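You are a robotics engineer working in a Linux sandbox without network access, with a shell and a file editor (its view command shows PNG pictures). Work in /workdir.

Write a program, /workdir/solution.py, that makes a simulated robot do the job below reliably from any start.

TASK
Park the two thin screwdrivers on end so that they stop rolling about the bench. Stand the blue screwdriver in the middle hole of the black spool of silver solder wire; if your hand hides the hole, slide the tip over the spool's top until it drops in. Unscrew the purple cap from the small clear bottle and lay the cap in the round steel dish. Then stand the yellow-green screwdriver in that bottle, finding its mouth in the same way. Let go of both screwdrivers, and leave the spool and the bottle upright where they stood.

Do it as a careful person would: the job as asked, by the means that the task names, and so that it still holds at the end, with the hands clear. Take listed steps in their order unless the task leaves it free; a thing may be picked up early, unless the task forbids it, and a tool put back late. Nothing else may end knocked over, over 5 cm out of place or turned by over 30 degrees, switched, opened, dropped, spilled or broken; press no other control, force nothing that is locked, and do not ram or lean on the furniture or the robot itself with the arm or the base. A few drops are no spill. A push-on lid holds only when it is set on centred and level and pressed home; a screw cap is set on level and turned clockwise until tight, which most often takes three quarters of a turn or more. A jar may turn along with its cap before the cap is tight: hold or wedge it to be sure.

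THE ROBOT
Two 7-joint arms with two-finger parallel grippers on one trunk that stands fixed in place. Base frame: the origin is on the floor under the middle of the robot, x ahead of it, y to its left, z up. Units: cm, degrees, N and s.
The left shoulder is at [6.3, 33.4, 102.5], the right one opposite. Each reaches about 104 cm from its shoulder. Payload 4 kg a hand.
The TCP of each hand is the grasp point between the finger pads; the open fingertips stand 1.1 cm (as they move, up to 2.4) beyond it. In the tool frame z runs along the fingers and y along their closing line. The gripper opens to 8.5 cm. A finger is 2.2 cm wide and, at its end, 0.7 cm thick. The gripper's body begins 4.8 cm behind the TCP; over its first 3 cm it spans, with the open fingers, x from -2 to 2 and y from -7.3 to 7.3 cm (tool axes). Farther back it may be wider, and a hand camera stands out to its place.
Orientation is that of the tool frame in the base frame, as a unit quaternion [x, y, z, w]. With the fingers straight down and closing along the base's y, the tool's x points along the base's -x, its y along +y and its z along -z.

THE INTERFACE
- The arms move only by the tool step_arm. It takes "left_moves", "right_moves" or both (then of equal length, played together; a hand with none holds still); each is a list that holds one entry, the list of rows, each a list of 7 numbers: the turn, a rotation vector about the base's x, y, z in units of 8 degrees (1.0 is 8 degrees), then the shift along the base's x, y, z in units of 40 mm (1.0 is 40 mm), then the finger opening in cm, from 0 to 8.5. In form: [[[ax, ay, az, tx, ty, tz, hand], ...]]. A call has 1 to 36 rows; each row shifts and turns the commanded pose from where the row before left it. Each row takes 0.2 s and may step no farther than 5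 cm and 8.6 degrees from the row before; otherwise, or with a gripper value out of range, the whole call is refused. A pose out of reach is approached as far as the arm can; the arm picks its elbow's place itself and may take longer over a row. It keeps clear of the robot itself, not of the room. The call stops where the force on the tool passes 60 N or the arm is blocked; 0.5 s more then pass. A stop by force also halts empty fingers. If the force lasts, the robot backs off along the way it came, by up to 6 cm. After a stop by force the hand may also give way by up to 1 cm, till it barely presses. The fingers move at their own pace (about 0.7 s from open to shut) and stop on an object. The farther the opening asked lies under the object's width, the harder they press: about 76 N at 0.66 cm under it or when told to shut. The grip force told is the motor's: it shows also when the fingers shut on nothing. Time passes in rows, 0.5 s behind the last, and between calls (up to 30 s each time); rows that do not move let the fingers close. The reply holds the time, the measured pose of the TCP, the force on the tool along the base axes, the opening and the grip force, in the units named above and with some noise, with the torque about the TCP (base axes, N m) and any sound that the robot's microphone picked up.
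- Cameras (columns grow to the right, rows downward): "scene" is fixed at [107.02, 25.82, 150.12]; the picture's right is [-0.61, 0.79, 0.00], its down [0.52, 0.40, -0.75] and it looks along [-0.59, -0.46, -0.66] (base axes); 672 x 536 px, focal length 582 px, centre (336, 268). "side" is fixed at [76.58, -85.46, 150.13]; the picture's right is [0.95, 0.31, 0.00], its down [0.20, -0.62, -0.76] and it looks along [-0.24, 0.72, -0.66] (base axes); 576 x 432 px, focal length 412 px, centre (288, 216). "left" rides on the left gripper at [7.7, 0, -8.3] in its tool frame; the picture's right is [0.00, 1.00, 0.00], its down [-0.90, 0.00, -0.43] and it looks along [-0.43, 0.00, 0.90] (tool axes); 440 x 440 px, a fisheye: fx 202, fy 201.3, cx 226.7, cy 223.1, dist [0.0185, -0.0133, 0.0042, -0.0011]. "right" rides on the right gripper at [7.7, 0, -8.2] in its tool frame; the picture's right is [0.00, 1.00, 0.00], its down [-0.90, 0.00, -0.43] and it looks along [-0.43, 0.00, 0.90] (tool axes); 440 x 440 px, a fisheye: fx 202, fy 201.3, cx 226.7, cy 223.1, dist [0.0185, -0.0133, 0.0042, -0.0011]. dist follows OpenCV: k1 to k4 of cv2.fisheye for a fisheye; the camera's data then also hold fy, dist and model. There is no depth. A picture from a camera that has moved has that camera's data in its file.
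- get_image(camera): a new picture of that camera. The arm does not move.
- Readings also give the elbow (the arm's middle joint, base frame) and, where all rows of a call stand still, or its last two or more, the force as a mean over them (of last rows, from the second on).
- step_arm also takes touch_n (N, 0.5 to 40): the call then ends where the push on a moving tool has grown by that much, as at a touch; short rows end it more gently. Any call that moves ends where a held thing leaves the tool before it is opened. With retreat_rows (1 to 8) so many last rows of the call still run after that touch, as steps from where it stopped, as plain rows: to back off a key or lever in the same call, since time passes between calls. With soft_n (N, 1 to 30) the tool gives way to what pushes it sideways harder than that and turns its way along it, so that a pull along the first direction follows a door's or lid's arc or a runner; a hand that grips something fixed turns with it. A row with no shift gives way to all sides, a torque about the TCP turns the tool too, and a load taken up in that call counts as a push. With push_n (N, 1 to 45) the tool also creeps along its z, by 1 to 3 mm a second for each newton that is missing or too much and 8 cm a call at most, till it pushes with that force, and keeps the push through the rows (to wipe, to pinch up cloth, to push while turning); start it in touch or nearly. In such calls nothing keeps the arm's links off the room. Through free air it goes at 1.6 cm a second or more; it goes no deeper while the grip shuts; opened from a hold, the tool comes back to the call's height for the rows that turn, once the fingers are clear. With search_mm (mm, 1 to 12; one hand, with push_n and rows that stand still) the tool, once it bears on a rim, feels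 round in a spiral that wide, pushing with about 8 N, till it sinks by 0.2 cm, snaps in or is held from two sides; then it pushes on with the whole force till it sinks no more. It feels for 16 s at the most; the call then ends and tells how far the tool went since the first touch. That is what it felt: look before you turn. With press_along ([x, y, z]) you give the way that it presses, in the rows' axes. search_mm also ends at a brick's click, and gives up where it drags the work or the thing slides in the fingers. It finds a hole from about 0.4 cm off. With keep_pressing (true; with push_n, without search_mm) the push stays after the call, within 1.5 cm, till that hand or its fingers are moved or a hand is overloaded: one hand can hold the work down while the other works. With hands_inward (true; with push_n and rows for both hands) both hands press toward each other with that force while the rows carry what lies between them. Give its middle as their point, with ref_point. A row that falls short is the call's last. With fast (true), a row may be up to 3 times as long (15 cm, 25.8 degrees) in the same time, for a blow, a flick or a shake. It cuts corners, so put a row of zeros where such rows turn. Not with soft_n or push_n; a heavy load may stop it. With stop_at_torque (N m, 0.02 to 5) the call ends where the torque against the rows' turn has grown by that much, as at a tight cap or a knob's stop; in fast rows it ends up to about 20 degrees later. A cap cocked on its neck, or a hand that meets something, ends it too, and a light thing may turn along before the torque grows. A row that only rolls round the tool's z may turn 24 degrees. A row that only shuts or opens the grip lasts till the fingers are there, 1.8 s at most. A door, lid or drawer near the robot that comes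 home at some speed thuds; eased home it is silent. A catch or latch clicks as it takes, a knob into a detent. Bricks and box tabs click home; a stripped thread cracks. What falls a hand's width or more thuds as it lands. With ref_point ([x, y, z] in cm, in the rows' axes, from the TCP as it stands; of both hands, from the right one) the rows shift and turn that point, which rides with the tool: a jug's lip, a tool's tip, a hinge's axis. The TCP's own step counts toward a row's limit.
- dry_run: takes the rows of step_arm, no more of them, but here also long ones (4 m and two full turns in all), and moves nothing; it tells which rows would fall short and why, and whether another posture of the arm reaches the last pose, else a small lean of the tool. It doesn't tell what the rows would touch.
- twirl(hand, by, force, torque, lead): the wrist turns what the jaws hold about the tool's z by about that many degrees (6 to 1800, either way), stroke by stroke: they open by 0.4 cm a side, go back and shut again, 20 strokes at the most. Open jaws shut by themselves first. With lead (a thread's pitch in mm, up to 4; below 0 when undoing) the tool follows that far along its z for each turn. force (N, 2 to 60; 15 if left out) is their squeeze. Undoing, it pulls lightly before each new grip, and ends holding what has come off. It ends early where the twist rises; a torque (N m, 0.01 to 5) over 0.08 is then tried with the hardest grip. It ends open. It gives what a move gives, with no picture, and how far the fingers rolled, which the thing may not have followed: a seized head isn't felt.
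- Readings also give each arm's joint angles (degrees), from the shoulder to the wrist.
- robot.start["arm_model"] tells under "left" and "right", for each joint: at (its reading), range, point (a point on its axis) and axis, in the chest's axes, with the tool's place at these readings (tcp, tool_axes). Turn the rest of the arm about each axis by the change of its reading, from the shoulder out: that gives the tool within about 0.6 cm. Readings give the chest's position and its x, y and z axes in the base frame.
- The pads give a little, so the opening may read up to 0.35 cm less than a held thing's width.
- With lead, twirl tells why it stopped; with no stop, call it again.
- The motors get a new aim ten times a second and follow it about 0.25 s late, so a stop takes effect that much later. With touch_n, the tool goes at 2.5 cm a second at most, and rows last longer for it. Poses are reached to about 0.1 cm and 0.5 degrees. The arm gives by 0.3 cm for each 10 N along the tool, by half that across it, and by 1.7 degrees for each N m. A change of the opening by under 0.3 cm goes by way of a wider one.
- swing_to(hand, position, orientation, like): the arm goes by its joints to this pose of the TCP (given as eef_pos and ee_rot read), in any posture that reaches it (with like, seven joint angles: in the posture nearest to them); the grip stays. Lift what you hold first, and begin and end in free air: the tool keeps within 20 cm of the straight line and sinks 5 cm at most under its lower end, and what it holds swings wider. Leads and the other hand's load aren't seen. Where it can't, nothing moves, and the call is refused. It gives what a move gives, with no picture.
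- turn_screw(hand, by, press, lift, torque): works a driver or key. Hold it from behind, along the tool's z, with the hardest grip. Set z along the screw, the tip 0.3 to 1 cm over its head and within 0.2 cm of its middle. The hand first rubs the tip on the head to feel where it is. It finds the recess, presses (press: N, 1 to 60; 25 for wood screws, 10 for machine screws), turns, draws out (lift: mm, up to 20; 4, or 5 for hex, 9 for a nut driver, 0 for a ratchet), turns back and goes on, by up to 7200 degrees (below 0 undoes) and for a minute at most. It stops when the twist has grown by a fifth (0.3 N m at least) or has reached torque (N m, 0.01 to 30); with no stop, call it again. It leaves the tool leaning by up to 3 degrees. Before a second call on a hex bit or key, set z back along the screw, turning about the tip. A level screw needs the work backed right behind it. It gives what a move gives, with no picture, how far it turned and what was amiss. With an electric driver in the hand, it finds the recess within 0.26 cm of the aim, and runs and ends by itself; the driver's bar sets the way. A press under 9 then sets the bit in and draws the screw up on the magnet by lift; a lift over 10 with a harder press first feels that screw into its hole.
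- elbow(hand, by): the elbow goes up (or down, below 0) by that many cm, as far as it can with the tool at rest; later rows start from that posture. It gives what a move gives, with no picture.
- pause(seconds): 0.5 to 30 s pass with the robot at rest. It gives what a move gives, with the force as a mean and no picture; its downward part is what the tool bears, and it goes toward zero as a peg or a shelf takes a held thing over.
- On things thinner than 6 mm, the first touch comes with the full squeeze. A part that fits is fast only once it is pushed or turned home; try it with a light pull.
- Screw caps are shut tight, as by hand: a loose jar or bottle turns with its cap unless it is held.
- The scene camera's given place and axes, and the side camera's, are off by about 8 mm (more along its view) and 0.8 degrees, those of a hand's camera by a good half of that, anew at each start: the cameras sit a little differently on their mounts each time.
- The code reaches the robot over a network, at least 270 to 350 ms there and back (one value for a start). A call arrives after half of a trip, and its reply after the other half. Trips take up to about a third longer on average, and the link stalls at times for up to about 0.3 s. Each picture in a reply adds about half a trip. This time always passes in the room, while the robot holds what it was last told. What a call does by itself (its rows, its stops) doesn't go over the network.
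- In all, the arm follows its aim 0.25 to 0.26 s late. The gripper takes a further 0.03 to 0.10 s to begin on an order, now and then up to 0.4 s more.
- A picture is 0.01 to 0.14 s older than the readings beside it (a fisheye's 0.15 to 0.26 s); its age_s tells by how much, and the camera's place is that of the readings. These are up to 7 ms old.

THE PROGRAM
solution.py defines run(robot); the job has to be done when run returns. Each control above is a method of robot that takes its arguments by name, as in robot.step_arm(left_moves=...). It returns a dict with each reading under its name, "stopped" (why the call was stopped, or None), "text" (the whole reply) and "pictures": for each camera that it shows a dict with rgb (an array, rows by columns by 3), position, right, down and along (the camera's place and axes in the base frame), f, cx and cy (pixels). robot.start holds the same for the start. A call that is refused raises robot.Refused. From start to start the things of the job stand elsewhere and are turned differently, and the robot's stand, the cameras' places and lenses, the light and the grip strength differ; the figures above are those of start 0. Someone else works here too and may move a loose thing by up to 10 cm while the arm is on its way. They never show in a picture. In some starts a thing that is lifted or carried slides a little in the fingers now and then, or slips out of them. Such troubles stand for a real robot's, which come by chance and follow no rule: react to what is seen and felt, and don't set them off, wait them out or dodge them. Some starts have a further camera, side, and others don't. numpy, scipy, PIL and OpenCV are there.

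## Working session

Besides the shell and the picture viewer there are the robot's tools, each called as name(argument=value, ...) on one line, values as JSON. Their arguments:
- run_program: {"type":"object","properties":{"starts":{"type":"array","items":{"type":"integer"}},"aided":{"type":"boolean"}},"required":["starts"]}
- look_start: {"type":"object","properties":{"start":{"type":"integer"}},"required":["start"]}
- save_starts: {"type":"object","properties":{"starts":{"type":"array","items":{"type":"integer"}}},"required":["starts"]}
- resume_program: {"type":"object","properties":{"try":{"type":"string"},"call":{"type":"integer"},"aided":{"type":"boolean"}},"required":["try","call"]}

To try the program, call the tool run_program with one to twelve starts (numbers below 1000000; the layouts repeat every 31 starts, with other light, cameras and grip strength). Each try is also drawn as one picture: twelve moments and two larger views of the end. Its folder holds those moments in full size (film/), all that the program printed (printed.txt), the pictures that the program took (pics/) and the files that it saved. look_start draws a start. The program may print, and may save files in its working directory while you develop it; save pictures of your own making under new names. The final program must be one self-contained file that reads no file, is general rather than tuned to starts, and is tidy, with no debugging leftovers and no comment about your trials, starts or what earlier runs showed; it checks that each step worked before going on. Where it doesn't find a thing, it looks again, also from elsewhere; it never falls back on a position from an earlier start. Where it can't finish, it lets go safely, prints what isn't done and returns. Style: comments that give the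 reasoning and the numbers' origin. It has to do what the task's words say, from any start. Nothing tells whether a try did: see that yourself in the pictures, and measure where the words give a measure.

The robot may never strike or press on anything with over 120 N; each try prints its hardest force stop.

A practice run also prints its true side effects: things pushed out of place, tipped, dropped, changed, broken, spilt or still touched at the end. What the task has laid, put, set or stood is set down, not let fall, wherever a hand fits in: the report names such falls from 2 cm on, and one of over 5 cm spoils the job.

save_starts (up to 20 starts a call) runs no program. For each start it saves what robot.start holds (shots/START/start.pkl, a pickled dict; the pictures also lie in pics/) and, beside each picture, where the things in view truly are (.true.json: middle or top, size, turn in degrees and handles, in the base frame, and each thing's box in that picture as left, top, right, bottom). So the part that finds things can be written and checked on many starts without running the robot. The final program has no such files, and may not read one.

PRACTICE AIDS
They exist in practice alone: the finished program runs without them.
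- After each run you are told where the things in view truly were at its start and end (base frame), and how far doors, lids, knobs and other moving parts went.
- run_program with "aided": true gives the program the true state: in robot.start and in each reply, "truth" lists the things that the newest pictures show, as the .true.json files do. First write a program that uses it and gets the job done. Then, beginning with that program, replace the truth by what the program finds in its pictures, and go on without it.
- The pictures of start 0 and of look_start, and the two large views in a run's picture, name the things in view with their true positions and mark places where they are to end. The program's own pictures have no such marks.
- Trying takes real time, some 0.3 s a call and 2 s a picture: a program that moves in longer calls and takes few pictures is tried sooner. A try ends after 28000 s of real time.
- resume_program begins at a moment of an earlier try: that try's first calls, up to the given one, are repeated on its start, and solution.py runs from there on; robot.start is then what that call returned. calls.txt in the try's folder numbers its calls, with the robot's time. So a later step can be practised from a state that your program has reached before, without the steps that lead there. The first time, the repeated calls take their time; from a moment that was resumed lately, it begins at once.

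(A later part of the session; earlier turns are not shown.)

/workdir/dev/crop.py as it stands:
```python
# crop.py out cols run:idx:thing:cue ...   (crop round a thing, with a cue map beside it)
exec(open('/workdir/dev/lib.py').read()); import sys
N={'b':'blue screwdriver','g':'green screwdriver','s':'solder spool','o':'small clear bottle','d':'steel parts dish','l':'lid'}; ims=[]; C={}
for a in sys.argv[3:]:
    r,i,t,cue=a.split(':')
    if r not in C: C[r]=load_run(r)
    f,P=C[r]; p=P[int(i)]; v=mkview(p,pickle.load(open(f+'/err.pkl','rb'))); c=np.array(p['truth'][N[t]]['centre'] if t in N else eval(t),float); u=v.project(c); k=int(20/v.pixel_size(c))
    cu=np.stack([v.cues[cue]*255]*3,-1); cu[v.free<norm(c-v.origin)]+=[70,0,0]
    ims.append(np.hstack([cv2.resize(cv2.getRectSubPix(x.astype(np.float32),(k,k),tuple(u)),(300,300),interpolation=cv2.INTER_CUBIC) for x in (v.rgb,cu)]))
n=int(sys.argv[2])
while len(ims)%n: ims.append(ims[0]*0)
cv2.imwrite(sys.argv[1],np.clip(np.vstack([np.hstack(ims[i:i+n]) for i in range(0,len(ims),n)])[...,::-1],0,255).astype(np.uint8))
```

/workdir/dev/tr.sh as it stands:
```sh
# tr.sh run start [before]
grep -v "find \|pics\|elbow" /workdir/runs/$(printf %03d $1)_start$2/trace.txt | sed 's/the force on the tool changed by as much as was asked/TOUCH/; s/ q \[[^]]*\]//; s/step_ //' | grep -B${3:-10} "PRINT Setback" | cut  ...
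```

```bash
sleep 200; cat /tmp/a.txt /tmp/b.txt | cut -c1-260
```

```text
1000 ok   steps 4 calls 157 cpu 8 (1.2, 'bottle') 1.5 [17, 10] 
1001 ok   steps 4 calls 202 cpu 5 (1.1, 'dish') 1.0 [13, 17] 
1002 ok   steps 4 calls 151 cpu 12 (1.3, 'spool') 0.6 [9, 10] 
1003 ok   steps 4 calls 159 cpu 8 (1.2, 'bottle') 1.5 [13, 10] 
1004 FAIL steps 15 calls 1 cpu 61 (9, '') 9.0 [] {'no hand can get at the blue screwdriver.': 15}
1005 FAIL steps 17 calls 97 cpu 12 (1.3, 'bottle') 1.3 [13] {'no hand can get at the yellow-green screwdriver.': 15}
1006 ok   steps 5 calls 196 cpu 8 (1.1, 'dish') 0.6 [13, 10] 
1007 ok   steps 5 calls 176 cpu 19 (1.3, 'bottle') 1.3 [11, 10] 
1008 ok   steps 4 calls 164 cpu 13 (1.1, 'bottle') 1.9 [13, 10] 
1009 ok   steps 4 calls 155 cpu 6 (1.2, 'bottle') 1.9 [13, 10] 
1010 ok   steps 3 calls 127 cpu 7 (1.4, 'bottle') 1.9 [13, 10] 
1011 ok   steps 3 calls 128 cpu 6 (1.3, 'bottle') 1.1 [11, 13] 
1012 ok   steps 4 calls 167 cpu 16 (1.1, 'dish') 1.3 [14, 10] 
1013 ok   steps 3 calls 135 cpu 6 (1.4, 'bottle') 2.0 [13, 17] 
1014 FAIL steps 15 calls 1 cpu 68 (9, '') 9.0 [] {'no hand can get at the blue screwdriver.': 15}
1015 ok   steps 4 calls 153 cpu 7 (1.3, 'bottle') 1.3 [13, 10] 
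1016 ok   steps 4 calls 155 cpu 12 (0.5, 'bottle') 1.5 [11, 10] 
1017 ok   steps 4 calls 179 cpu 8 (1.3, 'bottle') 1.2 [17, 17] 
1018 ok   steps 5 calls 224 cpu 10 (0.6, 'blue screwdriver') 1.6 [10, 10] 
1019 ok   steps 3 calls 135 cpu 7 (1.3, 'bottle') 1.3 [13, 10] 
1020 FAIL steps 15 calls 1 cpu 90 (9, '') 9.0 [] {'no hand can get at the blue screwdriver.': 15}
1021 FAIL steps 17 calls 98 cpu 8 (1.3, 'bottle') 1.3 [13] {'no hand can get at the yellow-green screwdriver.': 15}
1022 ok   steps 4 calls 151 cpu 17 (1.3, 'bottle') 1.2 [13, 10] 
1023 ok   steps 4 calls 171 cpu 11 (1.4, 'bottle') 1.9 [11, 10] 
failed [1004, 1005, 1014, 1020, 1021]
1024 ok   steps 4 calls 148 cpu 17 (0.9, 'bottle') 1.3 [13, 10] 
1025 ok   steps 4 calls 157 cpu 9 (0.6, 'bottle') 1.9 [13, 10] 
1026 ok   steps 3 calls 141 cpu 7 (1.3, 'bottle') 1.3 [13, 10] 
1027 ok   steps 4 calls 154 cpu 14 (1.3, 'bottle') 1.3 [10, 10] 
1028 ok   steps 4 calls 161 cpu 12 (1.2, 'bottle') 1.9 [9, 10] 
1029 ok   steps 4 calls 160 cpu 8 (0.6, 'dish') 1.3 [13, 10] 
1030 ok   steps 4 calls 154 cpu 14 (1.3, 'bottle') 1.2 [13, 10] 
1031 FAIL steps 15 calls 1 cpu 106 (9, '') 9.0 [] {'no hand can get at the blue screwdriver.': 15}
1032 ok   steps 4 calls 163 cpu 12 (0.6, 'bottle') 1.2 [13, 10] 
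1033 ok   steps 4 calls 204 cpu 11 (1.1, 'dish') 0.6 [11, 10] 
1034 ok   steps 4 calls 158 cpu 13 (1.2, 'bottle') 1.7 [13, 10] 
1035 ok   steps 4 calls 167 cpu 5 (1.1, 'dish') 1.7 [13, 27] 
1036 FAIL steps 15 calls 1 cpu 78 (9, '') 9.0 [] {'no hand can get at the blue screwdriver.': 15}
1037 FAIL steps 18 calls 118 cpu 15 (1.3, 'bottle') 1.2 [13] {'no hand can get at the yellow-green screwdriver.': 15}
1038 ok   steps 4 calls 156 cpu 21 (1.3, 'bottle') 1.3 [13, 10] 
1039 FAIL steps 15 calls 1 cpu 82 (9, '') 9.0 [] {'no hand can get at the blue screwdriver.': 15}
1040 ok   steps 4 calls 159 cpu 8 (1.3, 'bottle') 0.8 [17, 10] 
1041 ok   steps 4 calls 158 cpu 6 (1.4, 'bottle') 1.2 [13, 13] 
1042 ok   steps 4 calls 153 cpu 12 (1.3, 'bottle') 1.2 [14, 10] 
1043 ok   steps 3 calls 128 cpu 9 (1.3, 'bottle') 1.3 [13, 10] 
1044 FAIL steps 15 calls 1 cpu 60 (9, '') 9.0 [] {'no hand can get at the blue screwdriver.': 15}
1045 ok   steps 3 calls 133 cpu 7 (0.5, 'dish') 1.9 [11, 10] 
1046 ok   steps 4 calls 155 cpu 11 (1.4, 'bottle') 1.2 [10, 10] 
1047 ok   steps 4 calls 156 cpu 14 (1.3, 'bottle') 2.3 [18, 10] 
failed [1031, 1036, 1037, 1039, 1044]
```

run_program(starts=[62,63,64,65,66,67,68,69,70,71,72,73], aided=true)

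```text
start 62: the program ran to its end; ended at 540 s after 348 calls; force stops 0; side effects: none; picture: runs/018_start62/film.png
truly, at the start (base frame, cm): blue screwdriver middle [69.8, 5.7, 78.5], turned 100.0 degrees; solder spool middle [67.5, -9.9, 79.4], turned -40.0 degrees; small clear bottle middle [55.7, -22.7, 83.6], turned -36.0 degrees; steel parts dish middle [64.4, -40.9, 80.1], turned 57.0 degrees; green screwdriver middle [72.2, -24.1, 78.4], turned -128.0 degrees; lid middle [55.7, -22.7, 88.6], turned -36.0 degrees
truly, at the end (base frame, cm): blue screwdriver middle [68.2, -11.2, 83.2], turned -168.0 degrees; solder spool middle [67.5, -9.9, 79.4], turned -40.0 degrees; small clear bottle middle [55.7, -22.7, 83.6], turned -36.0 degrees; steel parts dish middle [64.4, -40.9, 80.1], turned 57.0 degrees; green screwdriver middle [55.3, -22.5, 85.1], turned -130.0 degrees; lid middle [64.3, -40.6, 79.3], turned -50.0 degrees; charging cable middle [88.6, 30.6, 78.2]
truly, parts that move: charger switch turns from -9 (shut) to 9 (open) degrees: -9 at the start, -9 to -9 on the way, -9 at the end
Setback: the fingers missed the yellow-green screwdriver.
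Done: both screwdrivers stand and the cap lies in the dish.
calls 348 pics 112 cpu 39

start 63: the program ran to its end; ended at 516 s after 346 calls; force stops 0; side effects: none; picture: runs/018_start63/film.png
truly, at the start (base frame, cm): blue screwdriver middle [67.4, -21.1, 78.5], turned 8.0 degrees; solder spool middle [82.2, -10.6, 79.4], turned 6.0 degrees; small clear bottle middle [81.6, -25.1, 83.6], turned 0.0 degrees; steel parts dish middle [82.5, -46.9, 80.1], turned -42.0 degrees; green screwdriver middle [71.6, -7.9, 78.4], turned 148.0 degrees; lid middle [81.6, -25.1, 88.6], turned 0.0 degrees
truly, at the end (base frame, cm): blue screwdriver middle [83.0, -9.3, 83.1], turned -20.0 degrees; solder spool middle [82.2, -10.6, 79.4], turned 6.0 degrees; small clear bottle middle [81.5, -25.3, 83.6], turned 2.0 degrees; steel parts dish middle [82.5, -46.9, 80.1], turned -42.0 degrees; green screwdriver middle [81.2, -24.9, 85.1], turned -130.0 degrees; lid middle [82.6, -46.9, 79.3], turned -90.0 degrees
truly, parts that move: charger switch turns from -9 (shut) to 9 (open) degrees: -9 at the start, -9 to -9 on the way, -9 at the end; heater knob turns from 0 (shut) to 120 (open) degrees: 0 at the start, 0 to 0 on the way, 0 at the end
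Done: both screwdrivers stand and the cap lies in the dish.
calls 346 pics 100 cpu 32

start 64: the program ran to its end; ended at 597 s after 378 calls; force stops 0; side effects: none; picture: runs/018_start64/film.png
truly, at the start (base frame, cm): blue screwdriver middle [79.2, -4.7, 78.5], turned -50.0 degrees; solder spool middle [71.7, 18.9, 79.4], turned 28.0 degrees; small clear bottle middle [73.5, -19.5, 83.6], turned 180.0 degrees; steel parts dish middle [67.9, -39.3, 80.1], turned -23.0 degrees; green screwdriver middle [61.8, 0.4, 78.4], turned 83.0 degrees; lid middle [73.5, -19.5, 88.6], turned 180.0 degrees
truly, at the end (base frame, cm): blue screwdriver middle [72.9, 20.0, 83.1], turned -42.0 degrees; solder spool middle [71.8, 19.0, 79.4], turned 28.0 degrees; small clear bottle middle [73.5, -19.6, 83.6], turned 180.0 degrees; steel parts dish middle [67.9, -39.3, 80.1], turned -23.0 degrees; green screwdriver middle [73.4, -19.1, 85.1], turned -19.0 degrees; lid middle [68.0, -39.2, 79.3], turned 164.0 degrees; charging cable middle [93.6, 25.6, 78.2]
truly, parts that move: charger switch turns from -9 (shut) to 9 (open) degrees: -9 at the start, -9 to -9 on the way, -9 at the end
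Done: both screwdrivers stand and the cap lies in the dish.
calls 378 pics 124 cpu 51

start 65: the program ran to its end; ended at 519 s after 348 calls; force stops 0; side effects: none; picture: runs/018_start65/film.png
truly, at the start (base frame, cm): blue screwdriver middle [69.3, -10.7, 78.5], turned -25.0 degrees; solder spool middle [81.8, 28.6, 79.4], turned 100.0 degrees; small clear bottle middle [81.6, -20.0, 83.6], turned -94.0 degrees; steel parts dish middle [79.0, -48.7, 80.1], turned -21.0 degrees; green screwdriver middle [71.8, 6.3, 78.4], turned -43.0 degrees
truly, at the end (base frame, cm): blue screwdriver middle [81.9, 30.1, 83.1], turned -12.0 degrees; solder spool middle [81.8, 28.6, 79.4], turned 100.0 degrees; small clear bottle middle [81.5, -20.0, 83.6], turned -89.0 degrees; steel parts dish middle [79.0, -48.7, 80.1], turned -21.0 degrees; green screwdriver middle [81.1, -20.2, 85.1], turned -87.0 degrees; lid middle [79.4, -48.9, 79.3], turned -165.0 degrees
truly, parts that move: charger switch turns from -9 (shut) to 9 (open) degrees: -9 at the start, -9 to -9 on the way, -9 at the end
Setback: the blue screwdriver has moved.
Done: both screwdrivers stand and the cap lies in the dish.
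calls 348 pics 116 cpu 41

start 66: the program ran to its end; ended at 528 s after 325 calls; force stops 0; side effects: none; picture: runs/018_start66/film.png
truly, at the start (base frame, cm): blue screwdriver middle [57.2, -23.3, 78.5], turned -60.0 degrees; solder spool middle [62.6, -1.5, 79.4], turned 49.0 degrees; small clear bottle middle [72.0, -28.4, 83.6], turned 78.0 degrees; steel parts dish middle [68.2, -41.5, 80.1], turned -94.0 degrees; green screwdriver middle [69.7, -18.2, 78.4], turned -60.0 degrees; lid middle [72.0, -28.4, 88.6], turned 78.0 degrees
truly, at the end (base frame, cm): blue screwdriver middle [62.0, -0.2, 83.2], turned 27.0 degrees; solder spool middle [62.6, -1.5, 79.4], turned 49.0 degrees; small clear bottle middle [72.0, -28.4, 83.6], turned 79.0 degrees; steel parts dish middle [68.2, -41.5, 80.1], turned -94.0 degrees; green screwdriver middle [71.8, -28.8, 85.1], turned -28.0 degrees; lid middle [68.2, -41.4, 79.3], turned 23.0 degrees; charging cable middle [88.6, 30.6, 78.2]
truly, parts that move: charger switch turns from -9 (shut) to 9 (open) degrees: -9 at the start, -9 to -9 on the way, -9 at the end
Done: both screwdrivers stand and the cap lies in the dish.
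calls 325 pics 100 cpu 36

start 67: the program ran to its end; ended at 774 s after 494 calls; force stops 0; side effects: none; picture: runs/018_start67/film.png
truly, at the start (base frame, cm): blue screwdriver middle [75.3, 12.3, 78.5], turned 95.0 degrees; solder spool middle [74.8, -10.5, 79.4], turned -11.0 degrees; small clear bottle middle [81.7, -19.6, 83.6], turned 77.0 degrees; steel parts dish middle [68.6, -35.4, 80.1], turned 132.0 degrees; green screwdriver middle [77.7, -4.0, 78.4], turned -76.0 degrees
truly, at the end (base frame, cm): blue screwdriver middle [73.6, -9.7, 83.2], turned -6.0 degrees; solder spool middle [74.8, -10.5, 79.4], turned -11.0 degrees; small clear bottle middle [81.7, -19.7, 83.6], turned 77.0 degrees; steel parts dish middle [68.6, -35.4, 80.1], turned 132.0 degrees; green screwdriver middle [81.3, -19.7, 85.1], turned -88.0 degrees; lid middle [68.7, -35.2, 79.3], turned -4.0 degrees; charging cable middle [93.6, 30.6, 78.2]
truly, parts that move: charger switch turns from -9 (shut) to 9 (open) degrees: -9 at the start, -9 to -9 on the way, -9 at the end; top bench drawer unit drawer slides from 0 (shut) to 273 (open) mm: 0 at the start, 0 to 0 on the way, 0 at the end
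Setback: the fingers missed the yellow-green screwdriver.
Done: both screwdrivers stand and the cap lies in the dish.
calls 494 pics 148 cpu 49

start 68: the program ran to its end; ended at 564 s after 359 calls; force stops 0; side effects: none; picture: runs/018_start68/film.png
truly, at the start (base frame, cm): blue screwdriver middle [73.0, -9.2, 78.5], turned -151.0 degrees; solder spool middle [61.5, 7.6, 79.4], turned -89.0 degrees; small clear bottle middle [70.4, -21.7, 83.6], turned 129.0 degrees; steel parts dish middle [71.2, -50.7, 80.1], turned 93.0 degrees; green screwdriver middle [72.1, 2.8, 78.4], turned 119.0 degrees; lid middle [70.4, -21.7, 88.6], turned 129.0 degrees
truly, at the end (base frame, cm): blue screwdriver middle [61.5, 9.1, 83.1], turned -9.0 degrees; solder spool middle [61.5, 7.6, 79.4], turned -89.0 degrees; small clear bottle middle [70.4, -21.9, 83.6], turned 132.0 degrees; steel parts dish middle [71.2, -50.7, 80.1], turned 93.0 degrees; green screwdriver middle [70.6, -21.3, 85.1], turned -179.0 degrees; lid middle [71.2, -50.9, 79.3], turned 100.0 degrees; usb plug middle [84.6, 56.5, 110.0], turned 108.0 degrees; earbud middle [86.7, 55.3, 112.1], turned 130.0 degrees; thick usb cable middle [84.9, 55.9, 121.7]; charging cable middle [88.6, 20.6, 78.2]; neckband pod middle [88.0, 61.5, 105.9], turned 141.0 degrees; usb plug middle [92.7, 58.4, 106.6], turned 129.0 degrees
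truly, parts that move: charger switch turns from -9 (shut) to 9 (open) degrees: -9 at the start, -9 to -9 on the way, -9 at the end; top bench drawer unit drawer slides from 0 (shut) to 273 (open) mm: 0 at the start, 0 to 0 on the way, 0 at the end
Setback: the fingers missed the blue screwdriver.
Done: both screwdrivers stand and the cap lies in the dish.
calls 359 pics 112 cpu 47

start 69: the program ran to its end; ended at 1167 s after 713 calls; force stops 0; side effects: none; picture: runs/018_start69/film.png
truly, at the start (base frame, cm): blue screwdriver middle [73.4, 6.6, 78.5], turned 47.0 degrees; solder spool middle [67.8, 28.9, 79.4], turned -71.0 degrees; small clear bottle middle [55.8, -7.4, 83.6], turned -30.0 degrees; steel parts dish middle [68.0, -31.4, 80.1], turned 91.0 degrees; green screwdriver middle [72.7, -4.6, 78.4], turned -38.0 degrees; lid middle [55.8, -7.4, 88.6], turned -30.0 degrees
truly, at the end (base frame, cm): blue screwdriver middle [68.4, 30.4, 83.1], turned -48.0 degrees; solder spool middle [67.8, 29.0, 79.4], turned -70.0 degrees; small clear bottle middle [55.7, -7.6, 83.6], turned -29.0 degrees; steel parts dish middle [68.0, -31.4, 80.1], turned 91.0 degrees; green screwdriver middle [55.7, -7.5, 85.1], turned -79.0 degrees; lid middle [67.9, -30.9, 79.3], turned -96.0 degrees; usb plug middle [84.6, 56.5, 110.0], turned 108.0 degrees; earbud middle [86.7, 55.3, 112.1], turned 130.0 degrees; thick usb cable middle [84.9, 55.9, 121.7]; earbud middle [87.6, 55.3, 120.3], turned 127.0 degrees; earphone cable middle [86.9, 55.4, 122.1]; usb plug middle [86.0, 57.1, 121.7], turned 139.0 degrees; charging cable middle [88.6, 20.6, 78.2]; neckband pod middle [88.0, 61.5, 105.9], turned 141.0 degrees; usb plug middle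 [92.7, 58.4, 106.6], turned 129.0 degrees
truly, parts that move: charger switch turns from -9 (shut) to 9 (open) degrees: -9 at the start, -9 to -9 on the way, -9 at the end; top bench drawer unit drawer slides from 0 (shut) to 273 (open) mm: 0 at the start, 0 to 0 on the way, 0 at the end
Setback: the left hand has lost what it held.
Setback: the left hand has lost what it held.
Setback: the left hand has lost what it held.
Setback: the left hand has lost what it held.
Done: both screwdrivers stand and the cap lies in the dish.
calls 713 pics 232 cpu 81

start 70: the program ran to its end; ended at 616 s after 389 calls; force stops 0; side effects: none; picture: runs/018_start70/film.png
truly, at the start (base frame, cm): blue screwdriver middle [54.2, -3.9, 78.5], turned -2.0 degrees; solder spool middle [58.4, 7.5, 79.4], turned 170.0 degrees; small clear bottle middle [72.4, -28.5, 83.6], turned 41.0 degrees; steel parts dish middle [72.7, -56.6, 80.1], turned 149.0 degrees; green screwdriver middle [57.8, -26.3, 78.4], turned 54.0 degrees; lid middle [72.4, -28.5, 88.6], turned 41.0 degrees
truly, at the end (base frame, cm): blue screwdriver middle [58.7, 9.0, 83.1], turned -30.0 degrees; solder spool middle [58.4, 7.5, 79.4], turned 170.0 degrees; small clear bottle middle [72.5, -28.5, 83.6], turned 41.0 degrees; steel parts dish middle [72.7, -56.6, 80.1], turned 149.0 degrees; green screwdriver middle [72.6, -28.1, 85.1], turned -170.0 degrees; usb plug middle [84.6, 56.5, 110.0], turned 108.0 degrees; lid middle [72.7, -56.7, 79.3], turned 5.0 degrees; charging cable middle [88.6, 20.6, 78.2]; neckband pod middle [88.0, 61.5, 105.9], turned 141.0 degrees; usb plug middle [92.7, 58.4, 106.6], turned 129.0 degrees
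truly, parts that move: charger switch turns from -9 (shut) to 9 (open) degrees: -9 at the start, -9 to -9 on the way, -9 at the end; heater knob turns from 0 (shut) to 120 (open) degrees: 0 at the start, 0 to 0 on the way, 0 at the end
Setback: the blue screwdriver has moved.
Done: both screwdrivers stand and the cap lies in the dish.
calls 389 pics 131 cpu 48

start 71: the program ran to its end; ended at 568 s after 365 calls; force stops 0; side effects: none; picture: runs/018_start71/film.png
truly, at the start (base frame, cm): blue screwdriver middle [72.4, 21.1, 78.5], turned 61.0 degrees; solder spool middle [77.0, 12.6, 79.4], turned 145.0 degrees; small clear bottle middle [63.0, -29.7, 83.6], turned -177.0 degrees; steel parts dish middle [77.3, -37.0, 80.1], turned -136.0 degrees; green screwdriver middle [76.4, -10.0, 78.4], turned -55.0 degrees; lid middle [63.0, -29.7, 88.6], turned -177.0 degrees; usb plug middle [89.6, 61.5, 110.0], turned 108.0 degrees
truly, at the end (base frame, cm): blue screwdriver middle [77.3, 13.9, 83.2], turned -55.0 degrees; solder spool middle [77.0, 12.5, 79.4], turned 144.0 degrees; small clear bottle middle [63.0, -29.8, 83.6], turned -177.0 degrees; steel parts dish middle [77.3, -37.0, 80.1], turned -136.0 degrees; green screwdriver middle [62.6, -29.6, 85.1], turned -100.0 degrees; lid middle [77.6, -37.0, 79.3], turned 93.0 degrees; usb plug middle [89.6, 61.5, 110.0], turned 108.0 degrees; charging cable middle [93.6, 25.6, 78.2]; earbud middle [91.7, 60.3, 112.1], turned 130.0 degrees
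truly, parts that move: charger switch turns from -9 (shut) to 9 (open) degrees: -9 at the start, -9 to -9 on the way, -9 at the end
Done: both screwdrivers stand and the cap lies in the dish.
calls 365 pics 120 cpu 42

start 72: the program ran to its end; ended at 595 s after 395 calls; force stops 0; side effects: none; picture: runs/018_start72/film.png
truly, at the start (base frame, cm): blue screwdriver middle [65.5, 11.1, 78.5], turned 28.0 degrees; solder spool middle [80.0, 5.9, 79.4], turned 168.0 degrees; small clear bottle middle [66.5, -21.6, 83.6], turned 45.0 degrees; steel parts dish middle [69.2, -35.9, 80.1], turned -91.0 degrees; green screwdriver middle [77.7, -8.7, 78.4], turned 117.0 degrees; lid middle [66.5, -21.6, 88.6], turned 45.0 degrees
truly, at the end (base frame, cm): blue screwdriver middle [80.9, 7.0, 83.2], turned -58.0 degrees; solder spool middle [80.0, 5.9, 79.4], turned 168.0 degrees; small clear bottle middle [66.3, -21.6, 83.6], turned 44.0 degrees; steel parts dish middle [69.2, -35.9, 80.1], turned -91.0 degrees; green screwdriver middle [66.1, -21.2, 85.1], turned 165.0 degrees; lid middle [69.6, -35.7, 79.3], turned 25.0 degrees; charging cable middle [93.6, 25.6, 78.2]
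truly, parts that move: charger switch turns from -9 (shut) to 9 (open) degrees: -9 at the start, -9 to -9 on the way, -9 at the end
Setback: the blue screwdriver has moved.
Setback: the right hand has lost what it held.
Done: both screwdrivers stand and the cap lies in the dish.
calls 395 pics 136 cpu 59

start 73: the program ran to its end; ended at 599 s after 398 calls; force stops 0; side effects: none; picture: runs/018_start73/film.png
truly, at the start (base frame, cm): blue screwdriver middle [63.1, -16.0, 78.5], turned 76.0 degrees; solder spool middle [62.6, 13.9, 79.4], turned -10.0 degrees; small clear bottle middle [61.8, -38.8, 83.6], turned 24.0 degrees; steel parts dish middle [76.0, -54.7, 80.1], turned -93.0 degrees; green screwdriver middle [75.3, -25.5, 78.4], turned -100.0 degrees; lid middle [61.8, -38.8, 88.6], turned 24.0 degrees
truly, at the end (base frame, cm): blue screwdriver middle [61.8, 12.6, 83.2], turned -170.0 degrees; solder spool middle [62.6, 13.9, 79.4], turned -10.0 degrees; small clear bottle middle [61.8, -38.8, 83.6], turned 23.0 degrees; steel parts dish middle [76.0, -54.7, 80.1], turned -93.0 degrees; green screwdriver middle [61.7, -38.4, 85.1], turned -150.0 degrees; lid middle [76.1, -54.6, 79.3], turned -96.0 degrees; charging cable middle [88.6, 25.6, 78.2]; earbud middle [86.7, 60.3, 112.1], turned 130.0 degrees; thick usb cable middle [84.9, 60.9, 121.7]; earbud middle [87.6, 60.3, 120.3], turned 127.0 degrees; earphone cable middle [86.9, 60.4, 122.1]; usb plug middle [86.0, 62.1, 121.7], turned 139.0 degrees
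truly, parts that move: top bench drawer unit drawer slides from 0 (shut) to 273 (open) mm: 0 at the start, 0 to 0 on the way, 0 at the end; charger switch turns from -9 (shut) to 9 (open) degrees: -9 at the start, -9 to -9 on the way, -9 at the end; heater knob turns from 0 (shut) to 120 (open) degrees: 0 at the start, 0 to 0 on the way, 0 at the end
Setback: the yellow-green screwdriver has moved.
Done: both screwdrivers stand and the cap lies in the dish.
calls 398 pics 128 cpu 47
```

```bash
cd /workdir; for s in 62 67 68 69 72; do echo "=== $s"; sh dev/tr.sh 18 $s 8 | grep -v find_st | cut -c1-140; done; grep -c BIGF runs/018_*/trace.txt | tr '\n' ' '
```

```text
=== 62
[250]   r 3  t 388.1 [76.62, -27.45, 83.02] F [0.0, 0.4, 0.7] g 3.25  
[251]   r 4 4.0 t 390.0 [76.67, -27.59, 81.01] F [0.7, 0.3, 0.6] g 3.25  
[252]   r 18 2.5 t 393.6 [76.68, -27.56, 80.34] F [0.8, -0.8, -0.3] g 3.25  stopped in row 14 (right hand): TOUCH
[254]   r 2  t 396.2 [76.68, -27.57, 80.44] F [0.7, 0.3, -0.1] g 3.25  
[255]   r 1  t 397.7 [76.69, -27.57, 80.45] F [-0.1, 0.02, 0.11] g 1.4  
[256]   r 1  t 399.0 [76.69, -27.58, 80.45] F [-0.01, -0.08, 0.19] g 0.0  
[257]   r 1  t 400.4 [76.69, -27.57, 80.44] F [0.03, 0.17, 0.04] g 3.2  
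[258]   r 6  t 402.5 [76.62, -27.55, 85.41] F [-0.3, -0.8, -1.5] g 3.2  
[258] PRINT Setback: the fingers missed the yellow-green screwdriver.
=== 67
[322]   r 3  t 511.9 [81.89, -2.78, 83.3] F [0.0, -0.2, 0.1] g 3.21  
[323]   r 4 4.0 t 513.7 [81.76, -2.74, 81.27] F [-0.7, 0.1, 0.7] g 3.21  
[324]   r 18 2.5 t 517.9 [81.71, -2.7, 80.55] F [0.5, -0.1, 1.1] g 3.22  stopped in row 16 (right hand): TOUCH
[326]   r 2  t 520.6 [81.8, -2.76, 80.57] F [-0.3, -0.2, 1.1] g 3.22  
[327]   r 1  t 522.0 [81.83, -2.75, 80.66] F [0.21, 0.0, 0.68] g 1.42  
[328]   r 1  t 523.4 [81.77, -2.74, 80.62] F [0.37, 0.01, 0.81] g 0.0  
[329]   r 1  t 524.9 [81.79, -2.76, 80.62] F [-0.04, 0.13, -0.01] g 3.18  
[330]   r 6  t 527.0 [81.8, -2.68, 85.49] F [-0.1, 0.8, -0.8] g 3.18  
[330] PRINT Setback: the fingers missed the yellow-green screwdriver.
=== 68
[71]   r 3  t 119.7 [74.62, -12.39, 83.0] F [0.0, -0.1, -0.8] g 3.22  
[72]   r 4 4.0 t 121.3 [74.64, -12.35, 81.21] F [1.1, 0.9, 0.3] g 3.22  
[73]   r 18 2.5 t 124.9 [74.57, -12.36, 80.46] F [-0.5, -1.2, 0.8] g 3.22  stopped in row 14 (right hand): TOUCH
[75]   r 2  t 127.5 [74.58, -12.37, 80.62] F [-0.6, -0.3, 0.1] g 3.22  
[76]   r 1  t 128.7 [74.58, -12.37, 80.62] F [0.35, 0.04, -0.11] g 1.65  
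[77]   r 1  t 129.9 [74.58, -12.37, 80.62] F [-0.09, -0.06, 0.06] g 0.0  
[78]   r 1  t 131.4 [74.58, -12.37, 80.62] F [0.0, 0.08, 0.07] g 3.22  
[79]   r 6  t 133.4 [74.56, -12.37, 85.58] F [-0.3, 0.5, 0.2] g 3.22  
[79] PRINT Setback: the fingers missed the blue screwdriver.
=== 69
[301]   l 2  t 487.1 [70.42, 0.71, 80.76] F [0.6, -0.2, -0.9] g 3.17  
[302]   l 1  t 488.4 [70.43, 0.73, 80.74] F [0.12, 0.24, -0.16] g 1.41  
[303]   l 1  t 489.9 [70.43, 0.73, 80.75] F [0.11, 0.04, 0.04] g 0.81  
[304]   l 5  t 492.6 [70.44, 0.78, 83.57] F [-0.8, 0.2, -0.1] g 0.77  
[304] >> insert 
[304] >> upend 
[305]     TRUTH green screwdriver [68.8, -4.4, 81.1] -> [69.5, -4.6, 78.4] 12.0 0
[305]   l 8  t 495.2 [68.78, 1.52, 85.36] F [0.0, -0.2, -0.8] g 0.0  
[305] PRINT Setback: the left hand has lost what it held.
--
[386] >> take_stance 
[387]   r 5  t 631.1 [70.23, 12.91, 97.73] F [-0.7, -0.3, 1.1] g 8.49  
[388]   r 5  t 633.1 [65.12, -1.96, 99.23] F [0.5, 0.0, 0.5] g 8.49  
[389]   r 4  t 634.8 [61.2, -15.07, 101.95] F [-0.6, 0.2, -0.2] g 8.49  
[390]   r 5  t 636.7 [59.1, -29.86, 106.61] F [1.3, 0.5, -0.1] g 8.49  
[391]   l 8  t 639.3 [81.08, 36.31, 103.52] F [-1.1, 0.0, 0.3] g 0.8  
[392]     TRUTH green screwdriver [82.4, 34.7, 97.6] -> [70.1, 19.2, 78.9] 54.0 90
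[392]   l 8  t 641.9 [73.57, 22.61, 103.1] F [-1.1, -0.3, 0.8] g 0.02  heard: thud
[392] PRINT Setback: the left hand has lost what it held.
--
[497]    find_held (0.32 ([-1.51 -0.    1.88] [0.97 0.   0.22])) 0.2s
[498]   l 19  t 822.8 [56.06, -5.69, 103.91] F [-0.9, -0.3, -0.6] g 0.79  
[498] >> measure 
[503]    find_held (0.70 ([-1.57 -0.    1.88] [0.98 0.   0.22])) 0.2s
[503] >> take_stance 
[504]   l 8  t 829.4 [67.53, 5.38, 102.98] F [-0.6, -0.1, -0.4] g 0.77  
[505]     TRUTH green screwdriver [67.9, 3.4, 97.4] -> [69.7, 17.3, 79.1] -104.0 137
[505]   l 8  t 831.9 [76.59, 18.51, 102.64] F [-0.4, 0.0, 0.0] g 0.02  heard: thud
[505] PRINT Setback: the left hand has lost what it held.
--
[565]   l 19  t 933.9 [56.02, -5.6, 103.76] F [-1.0, 0.6, 0.6] g 0.8  
[565] >> measure 
[570]    find_held (0.69 ([-1.48  0.    1.84] [ 0.98 -0.    0.2 ])) 0.2s
[570] >> take_stance 
[571]   l 8  t 940.7 [65.17, 7.17, 102.91] F [0.0, 0.4, -1.2] g 0.8  
[572]   l 8  t 943.2 [73.6, 20.7, 102.61] F [1.0, -0.5, 0.2] g 0.8  
[573]     TRUTH green screwdriver [73.7, 18.7, 96.8] -> [74.3, 32.9, 78.4] 135.0 90
[573]   l 9  t 946.2 [81.62, 36.31, 102.6] F [0.4, -0.4, -0.3] g 0.02  heard: thud | stopped in row 9 (left hand): the held thing left the t
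[574] PRINT Setback: the left hand has lost what it held.
=== 72
[58]   l 6  t 110.1 [63.67, 14.5, 94.51] F [0.1, 0.0, -0.6] g 3.16  
[59]    go True 0.0s
[65]     TRUTH blue screwdriver [65.5, 11.1, 78.5] -> [67.1, 9.5, 78.5] 30.0 1
[65]   l 3  t 116.2 [63.61, 14.55, 85.57] F [0.4, 0.2, 0.5] g 3.16  
[66]     TRUTH blue screwdriver [67.1, 9.5, 78.5] -> [70.4, 6.2, 78.5] 35.0 1
[66]    go True 0.0s
[71] PRINT Setback: the blue screwdriver has moved.
--
[286]   r 1  t 435.8 [72.79, -11.23, 80.62] F [0.14, 0.18, -0.22] g 0.82  
[287]   r 5  t 437.7 [72.73, -11.18, 83.69] F [0.2, 0.3, 0.2] g 0.82  
[287] >> insert 
[287] >> upend 
[288]   r 9  t 440.6 [72.18, -10.81, 87.82] F [0.2, 0.0, -0.1] g 0.82  
[289]   r 8  t 443.0 [71.59, -10.47, 91.56] F [0.8, -0.4, -0.5] g 0.82  
[291]     TRUTH green screwdriver [73.7, -9.0, 86.2] -> [74.2, -16.9, 78.5] -179.0 30
[291]   r 9  t 446.9 [70.94, -10.05, 93.12] F [1.1, 0.0, -0.2] g 0.01  
[291] PRINT Setback: the right hand has lost what it held.
runs/018_start62/trace.txt:1 runs/018_start63/trace.txt:0 runs/018_start64/trace.txt:0 runs/018_start65/trace.txt:0 runs/018_start66/trace.txt:0 runs/018_start67/trace.txt:0 runs/018_start68/trace.txt:0 runs/018_start69/trace.txt:22 runs/018_start70/trace.txt:0 runs/018_start71/trace.txt:0 runs/018_start72/trace.txt:0 runs/018_start73/trace.txt:0 
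```

```bash
cd /workdir && for s in 62 67 68; do grep "TRUTH.*screw" runs/018_start$s/trace.txt | grep "78\.[45]\] -> .*78\.[45]\]"; done; grep BIGF runs/018_start62/trace.txt | cut -c1-150;  grep BIGF runs/018_start69/trace.txt | cut -c1-150 | head -8; awk -F'[][]' '$2>=375 && $2<=392 || $2>=478&&$2<=505 || $2>=645&&$2<=685' runs/018_start69/trace.txt | sed 's/the force on the tool changed by as much as was asked/TOUCH/; s/step_ //; s/ F \[[^]]*\]//' | grep -v "find [dgs]\|pics" | cut -c1-150
```

```text
[250]     TRUTH green screwdriver [72.2, -24.1, 78.4] -> [67.3, -17.3, 78.4] -128.0 0
[322]     TRUTH green screwdriver [77.7, -4.0, 78.4] -> [75.2, 3.0, 78.4] -96.0 0
[71]     TRUTH blue screwdriver [73.0, -9.2, 78.5] -> [66.1, -10.0, 78.5] -137.0 1
[171]   step_ r 3  t 260.9 [55.68, -23.11, 90.58] F [4.6, -4.2, -4.4] g 3.52 q [-20, 48, -52, 80, 28, 71, 98] BIGF 10 
[168]   step_ r 21  t 266.5 [55.73, -8.02, 90.39] F [9.5, -6.0, -2.7] g 3.57 q [7, 46, -30, 71, 13, 69, 95] BIGF 12 
[169]   step_ r 3  t 268.0 [55.71, -8.04, 90.53] F [9.5, -6.6, -5.2] g 3.57 q [6, 46, -31, 71, 13, 69, 95] BIGF 13 
[170]   pause r   t 269.9 [55.71, -8.04, 90.53] F [10.39, -6.2, -4.98] g 3.57 q [6, 46, -31, 71, 13, 69, 95] BIGF 13 
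[171]   step_ r 2  t 271.2 [55.67, -8.11, 90.46] F [10.1, -5.9, -3.2] g 3.57 q [6, 46, -31, 72, 13, 69, 95] BIGF 12 
[175]   step_ r 21  t 284.7 [55.75, -8.11, 90.65] F [9.7, -5.9, -3.1] g 3.49 q [6, 46, -32, 71, 14, 70, 94] BIGF 12 
[176]   step_ r 3  t 286.3 [55.73, -8.1, 90.75] F [10.8, -5.6, -4.4] g 3.49 q [6, 46, -32, 71, 14, 70, 94] BIGF 14 
[177]   pause r   t 288.1 [55.73, -8.1, 90.75] F [10.38, -6.42, -4.01] g 3.49 q [6, 46, -32, 71, 14, 70, 94] BIGF 13 
[178]   step_ r 2  t 289.4 [55.77, -8.07, 90.67] F [9.4, -4.6, -2.6] g 3.49 q [6, 46, -32, 71, 14, 70, 94] BIGF 12 
[375]   l 8  t 614.1 [88.3, 50.69, 104.53] g 0.8 q [-27, 59, 9, 55, -96, 62, -70]  
[376]    go True 0.1s
[377]   r 6  t 616.8 [54.58, 2.16, 99.66] g 8.49 q [32, 25, -15, 93, 35, 39, -1]  
[378]   r 5  t 618.7 [65.15, 13.58, 99.76] g 8.49 q [23, 42, -25, 72, 25, 31, 10]  
[379]   elbow r   t 620.5 [65.1, 13.58, 99.76] g 8.49 q [28, 40, -16, 72, 13, 29, 18]  right hand out of reach, approached as far as the arm can: row 
[380]   r 6  t 622.7 [76.79, 26.7, 99.79] g 8.49 q [26, 67, -32, 30, 4, 36, 32]  
[381]   elbow r   t 624.5 [76.79, 26.67, 99.88] g 8.49 q [28, 66, -20, 30, -11, 36, 37]  right hand out of reach, approached as far as the arm can: ro
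[381]    watch True 0.1s
[381]    take_stance (5.46 -30.00 -30.00 0.00)
[381] >> measure 
[386]    find_held (0.74 ([-1.16  0.    2.19] [ 0.99 -0.    0.17])) 0.2s
[386]    find bottle near (0.19 [87.47 54.22 77.9 ] False)
[386]    find bottle all (0.65 [55.6  -7.41 77.9 ] False)
[386] >> take_stance 
[387]   r 5  t 631.1 [70.23, 12.91, 97.73] g 8.49 q [22, 49, -16, 60, -11, 37, 28]  
[388]   r 5  t 633.1 [65.12, -1.96, 99.23] g 8.49 q [16, 34, -10, 79, -13, 40, 24]  
[389]   r 4  t 634.8 [61.2, -15.07, 101.95] g 8.49 q [9, 21, -5, 92, -12, 40, 20]  
[390]   r 5  t 636.7 [59.1, -29.86, 106.61] g 8.49 q [3, 11, 3, 98, -8, 41, 15]  
[391]   l 8  t 639.3 [81.08, 36.31, 103.52] g 0.8 q [-20, 48, 5, 80, -99, 63, -59]  
[392]     TRUTH green screwdriver [82.4, 34.7, 97.6] -> [70.1, 19.2, 78.9] 54.0 90
[392]   l 8  t 641.9 [73.57, 22.61, 103.1] g 0.02 q [-13, 42, 1, 97, -103, 62, -48]  heard: thud
[392] PRINT Setback: the left hand has lost what it held.
[392] >> survey 
[478]   l 8  t 782.9 [75.36, 22.2, 102.19] g 0.79 q [-17, 54, -2, 70, -80, 75, -67]  
[479]   l 9  t 785.6 [66.02, 7.34, 103.07] g 0.79 q [-9, 51, -8, 78, -76, 77, -60]  
[480]   l 8  t 788.1 [56.36, -5.16, 103.9] g 0.79 q [2, 51, -12, 80, -74, 78, -52]  
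[481]    go True 0.2s
[482]   r 5  t 790.9 [50.99, -20.36, 102.87] g 8.49 q [27, 12, 3, 100, 16, 53, 7]  
[483]   r 5  t 793.0 [42.74, -11.12, 99.65] g 8.49 q [53, 13, -2, 114, 45, 53, -12]  
[483]    watch True 0.3s
[483]    take_stance (5.47 -100.00 -100.00 0.00)
[483] >> measure 
[488]    find_held (0.70 ([-1.5  -0.    1.91] [0.98 0.   0.22])) 0.2s
[488]    find bottle near (0.78 [55.79 -7.72 77.9 ] False)
[489]   l 2  t 798.4 [56.17, -5.52, 104.01] g 0.79 q [3, 49, -11, 80, -73, 77, -54]  
[489] >> lower 
[490]   l 24 2.0 t 804.1 [56.15, -5.63, 97.87] g 0.79 q [3, 55, -12, 81, -73, 75, -47]  
[491]   l 24 2.0 t 809.9 [56.08, -5.49, 91.9] g 0.79 q [2, 61, -12, 81, -74, 73, -41]  
[492]     TRUTH green screwdriver [55.7, -7.6, 86.3] -> [55.6, -7.6, 85.2] -100.0 90
[492]   l 15 2.0 t 813.8 [55.99, -5.52, 90.85] g 0.79 q [2, 62, -12, 81, -74, 73, -40]  
[492] >> measure 
[497]    find_held (0.32 ([-1.51 -0.    1.88] [0.97 0.   0.22])) 0.2s
[497]    find bottle near (0.24 [55.75 -7.59 77.9 ] False)
[497]    find bottle all (0.50 [90.1  49.53 77.9 ] False)
[498]   l 19  t 822.8 [56.06, -5.69, 103.91] g 0.79 q [3, 49, -12, 80, -73, 77, -54]  
[498] >> measure 
[503]    find_held (0.70 ([-1.57 -0.    1.88] [0.98 0.   0.22])) 0.2s
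[503]    find bottle near (0.50 [90.12 49.54 77.9 ] False)
[503] >> take_stance 
[504]   l 8  t 829.4 [67.53, 5.38, 102.98] g 0.77 q [-6, 48, -8, 84, -83, 68, -53]  
[505]     TRUTH green screwdriver [67.9, 3.4, 97.4] -> [69.7, 17.3, 79.1] -104.0 137
[505]   l 8  t 831.9 [76.59, 18.51, 102.64] g 0.02 q [-13, 48, -4, 82, -90, 62, -55]  heard: thud
[505] PRINT Setback: the left hand has lost what it held.
[505] >> survey 
[645]   l 3  t 1051.6 [71.44, 50.24, 85.65] g 3.2 q [-20, 60, -3, 44, -8, 75, 87]  
[646]    go True 0.0s
[651]    find bottle near (0.66 [55.58 -7.47 77.9 ] False)
[651]    find_standing (0.52 ([69.32 31.94 88.31] [-0.17 -0.33 -0.93])) 0.4s
[651]    find blue near (0.52 ([69.32 31.94 88.31] [-0.17 -0.33 -0.93]) True)
[651]    find_standing (0.05 ([55.   -8.55 91.46] [ 0.23  0.03 -0.97])) 0.4s
[652]   l 3  t 1058.7 [71.47, 50.4, 83.21] g 3.2 q [-21, 61, -3, 46, -8, 72, 87]  
[653]   l 4 4.0 t 1060.3 [71.58, 50.24, 81.34] g 3.2 q [-21, 62, -3, 47, -8, 70, 88]  
[654]   l 18 2.5 t 1064.4 [71.4, 50.25, 80.51] g 3.2 q [-21, 63, -3, 48, -8, 68, 88]  stopped in row 15 (left hand): TOUCH
[656]   l 2  t 1067.1 [71.46, 50.24, 80.53] g 3.2 q [-21, 63, -3, 48, -8, 68, 88]  
[657]   l 1  t 1068.5 [71.46, 50.29, 80.63] g 1.41 q [-21, 62, -3, 48, -8, 68, 88]  
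[658]   l 1  t 1069.8 [71.45, 50.29, 80.63] g 0.82 q [-21, 62, -3, 48, -8, 68, 88]  
[659]   l 5  t 1071.7 [71.44, 50.33, 83.6] g 0.82 q [-21, 61, -4, 46, -7, 72, 87]  
[659] >> insert 
[659] >> upend 
[660]   l 8  t 1074.3 [71.01, 50.32, 85.61] g 0.82 q [-30, 73, -8, 24, -24, 94, 56]  
[661]   l 7  t 1076.8 [70.43, 50.67, 87.46] g 0.82 q [-38, 74, -12, 30, -36, 93, 28]  
[662]   l 8  t 1079.2 [70.08, 50.71, 89.26] g 0.83 q [-46, 68, -16, 56, -52, 78, 5]  
[663]   l 7  t 1081.6 [69.7, 50.91, 90.98] g 0.83 q [-53, 62, -19, 80, -72, 64, -9]  
[664]   elbow l   t 1083.2 [69.74, 50.93, 90.97] g 0.83 q [-47, 61, -7, 80, -80, 71, -7]  left hand out of reach, approached as far as the arm can: ro
[665]   l 8  t 1085.8 [69.28, 50.95, 93.05] g 0.83 q [-49, 54, -14, 106, -112, 60, -14]  
[666]   elbow l   t 1087.1 [69.29, 50.96, 93.07] g 0.83 q [-47, 54, -11, 106, -113, 62, -16]  left hand out of reach, approached as far as the arm can
[666] >> take_stance 
[667]   l 9  t 1089.9 [67.47, 43.71, 103.06] g 0.83 q [-45, 39, -14, 110, -105, 59, -30]  
[668]   l 9  t 1092.6 [63.23, 26.62, 103.08] g 0.83 q [-36, 37, -18, 115, -98, 59, -33]  
[669]   elbow l   t 1094.0 [63.29, 26.58, 103.15] g 0.83 q [-35, 36, -16, 115, -99, 60, -33]  left hand out of reach, approached as far as the arm can
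[670]   l 8  t 1096.5 [59.09, 11.59, 103.26] g 0.83 q [-23, 38, -21, 114, -96, 59, -32]  
[671]   elbow l   t 1097.7 [59.12, 11.61, 103.26] g 0.83 q [-21, 37, -17, 114, -97, 61, -32]  left hand out of reach, approached as far as the arm can
[672]   l 9  t 1100.4 [55.09, -5.06, 103.61] g 0.83 q [-5, 42, -23, 105, -95, 56, -33]  
[673]   elbow l   t 1101.8 [55.1, -5.05, 103.63] g 0.83 q [-1, 41, -16, 105, -96, 60, -33]  left hand out of reach, approached as far as the arm can: 
[674]    go True 0.1s
[675]   r 6  t 1104.6 [56.45, -25.22, 106.92] g 8.49 q [12, 10, 12, 98, -19, 47, -22]  
[676]   r 7  t 1107.7 [53.52, -20.01, 107.6] g 8.49 q [16, 9, 16, 99, -29, 53, -66]  
[677]   r 6  t 1109.9 [51.15, -15.04, 108.44] g 8.49 q [19, 9, 17, 100, -38, 57, -105]  
[677]    watch True 0.3s
[677]    take_stance (4.76 -80.00 -80.00 0.00)
[677] >> measure 
[682]    find_held (0.71 ([-1.38 -0.    2.  ] [ 0.99 -0.    0.17])) 0.2s
[682]    find bottle near (0.60 [55.81 -7.67 77.9 ] False)
[683]   l 2  t 1115.3 [55.32, -5.75, 103.91] g 0.83 q [0, 41, -17, 105, -98, 60, -32]  
[683] >> lower 
[684]   l 24 2.0 t 1121.0 [55.28, -5.94, 97.86] g 0.83 q [0, 49, -16, 106, -100, 61, -23]  
[685]   l 25 2.0 t 1127.0 [55.38, -5.84, 91.6] g 0.83 q [1, 57, -16, 105, -102, 63, -15]  
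```

```bash
cd /workdir && grep "^\[497\]" runs/018_start69/trace.txt | head -1; grep "TRUTH green" runs/018_start69/trace.txt | sed -n 1,60p | cut -c1-100; i=$(grep "^\[497\]" runs/018_start69/trace.txt | head -1 | awk '{print $3}'); python3 dev/crop.py /tmp/a.png 2 "18.69:$i:[90.1,49.5,87]:purple" "18.69:$((i+1)):[90.1,49.5,87]:purple" "18.69:$((i+2)):[90.1,49.5,87]:purple" "18.69:$((i+3)):[90.1,49.5,87]:purple"
```

```text
[497]   pics 156 (le ri sc si) measure
[266]     TRUTH green screwdriver [68.8, -4.4, 81.3] -> [68.8, -4.6, 79.1] -19.0 1
[267]     TRUTH green screwdriver [68.8, -4.6, 79.1] -> [68.8, -4.6, 78.4] -19.0 1
[305]     TRUTH green screwdriver [68.8, -4.4, 81.1] -> [69.5, -4.6, 78.4] 12.0 0
[360]     TRUTH green screwdriver [55.8, -7.8, 86.1] -> [55.8, -7.9, 85.1] 170.0 90
[392]     TRUTH green screwdriver [82.4, 34.7, 97.6] -> [70.1, 19.2, 78.9] 54.0 90
[393]     TRUTH green screwdriver [70.1, 19.2, 78.9] -> [70.3, 19.2, 78.4] -158.0 90
[446]     TRUTH green screwdriver [55.8, -7.6, 86.2] -> [55.9, -7.7, 85.1] -79.0 90
[492]     TRUTH green screwdriver [55.7, -7.6, 86.3] -> [55.6, -7.6, 85.2] -100.0 90
[505]     TRUTH green screwdriver [67.9, 3.4, 97.4] -> [69.7, 17.3, 79.1] -104.0 137
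[506]     TRUTH green screwdriver [69.7, 17.3, 79.1] -> [69.8, 17.3, 78.4] -105.0 135
[559]     TRUTH green screwdriver [55.8, -7.6, 86.1] -> [55.9, -7.6, 85.1] 46.0 91
[573]     TRUTH green screwdriver [73.7, 18.7, 96.8] -> [74.3, 32.9, 78.4] 135.0 90
[621]     TRUTH green screwdriver [74.2, 45.0, 79.1] -> [74.0, 45.0, 78.4] -172.0 90
[686]     TRUTH green screwdriver [55.8, -8.2, 86.1] -> [55.8, -8.3, 85.1] -80.0 90
[693]     TRUTH green screwdriver [55.8, -8.3, 85.1] -> [55.6, -7.5, 85.1] -79.0 89
```

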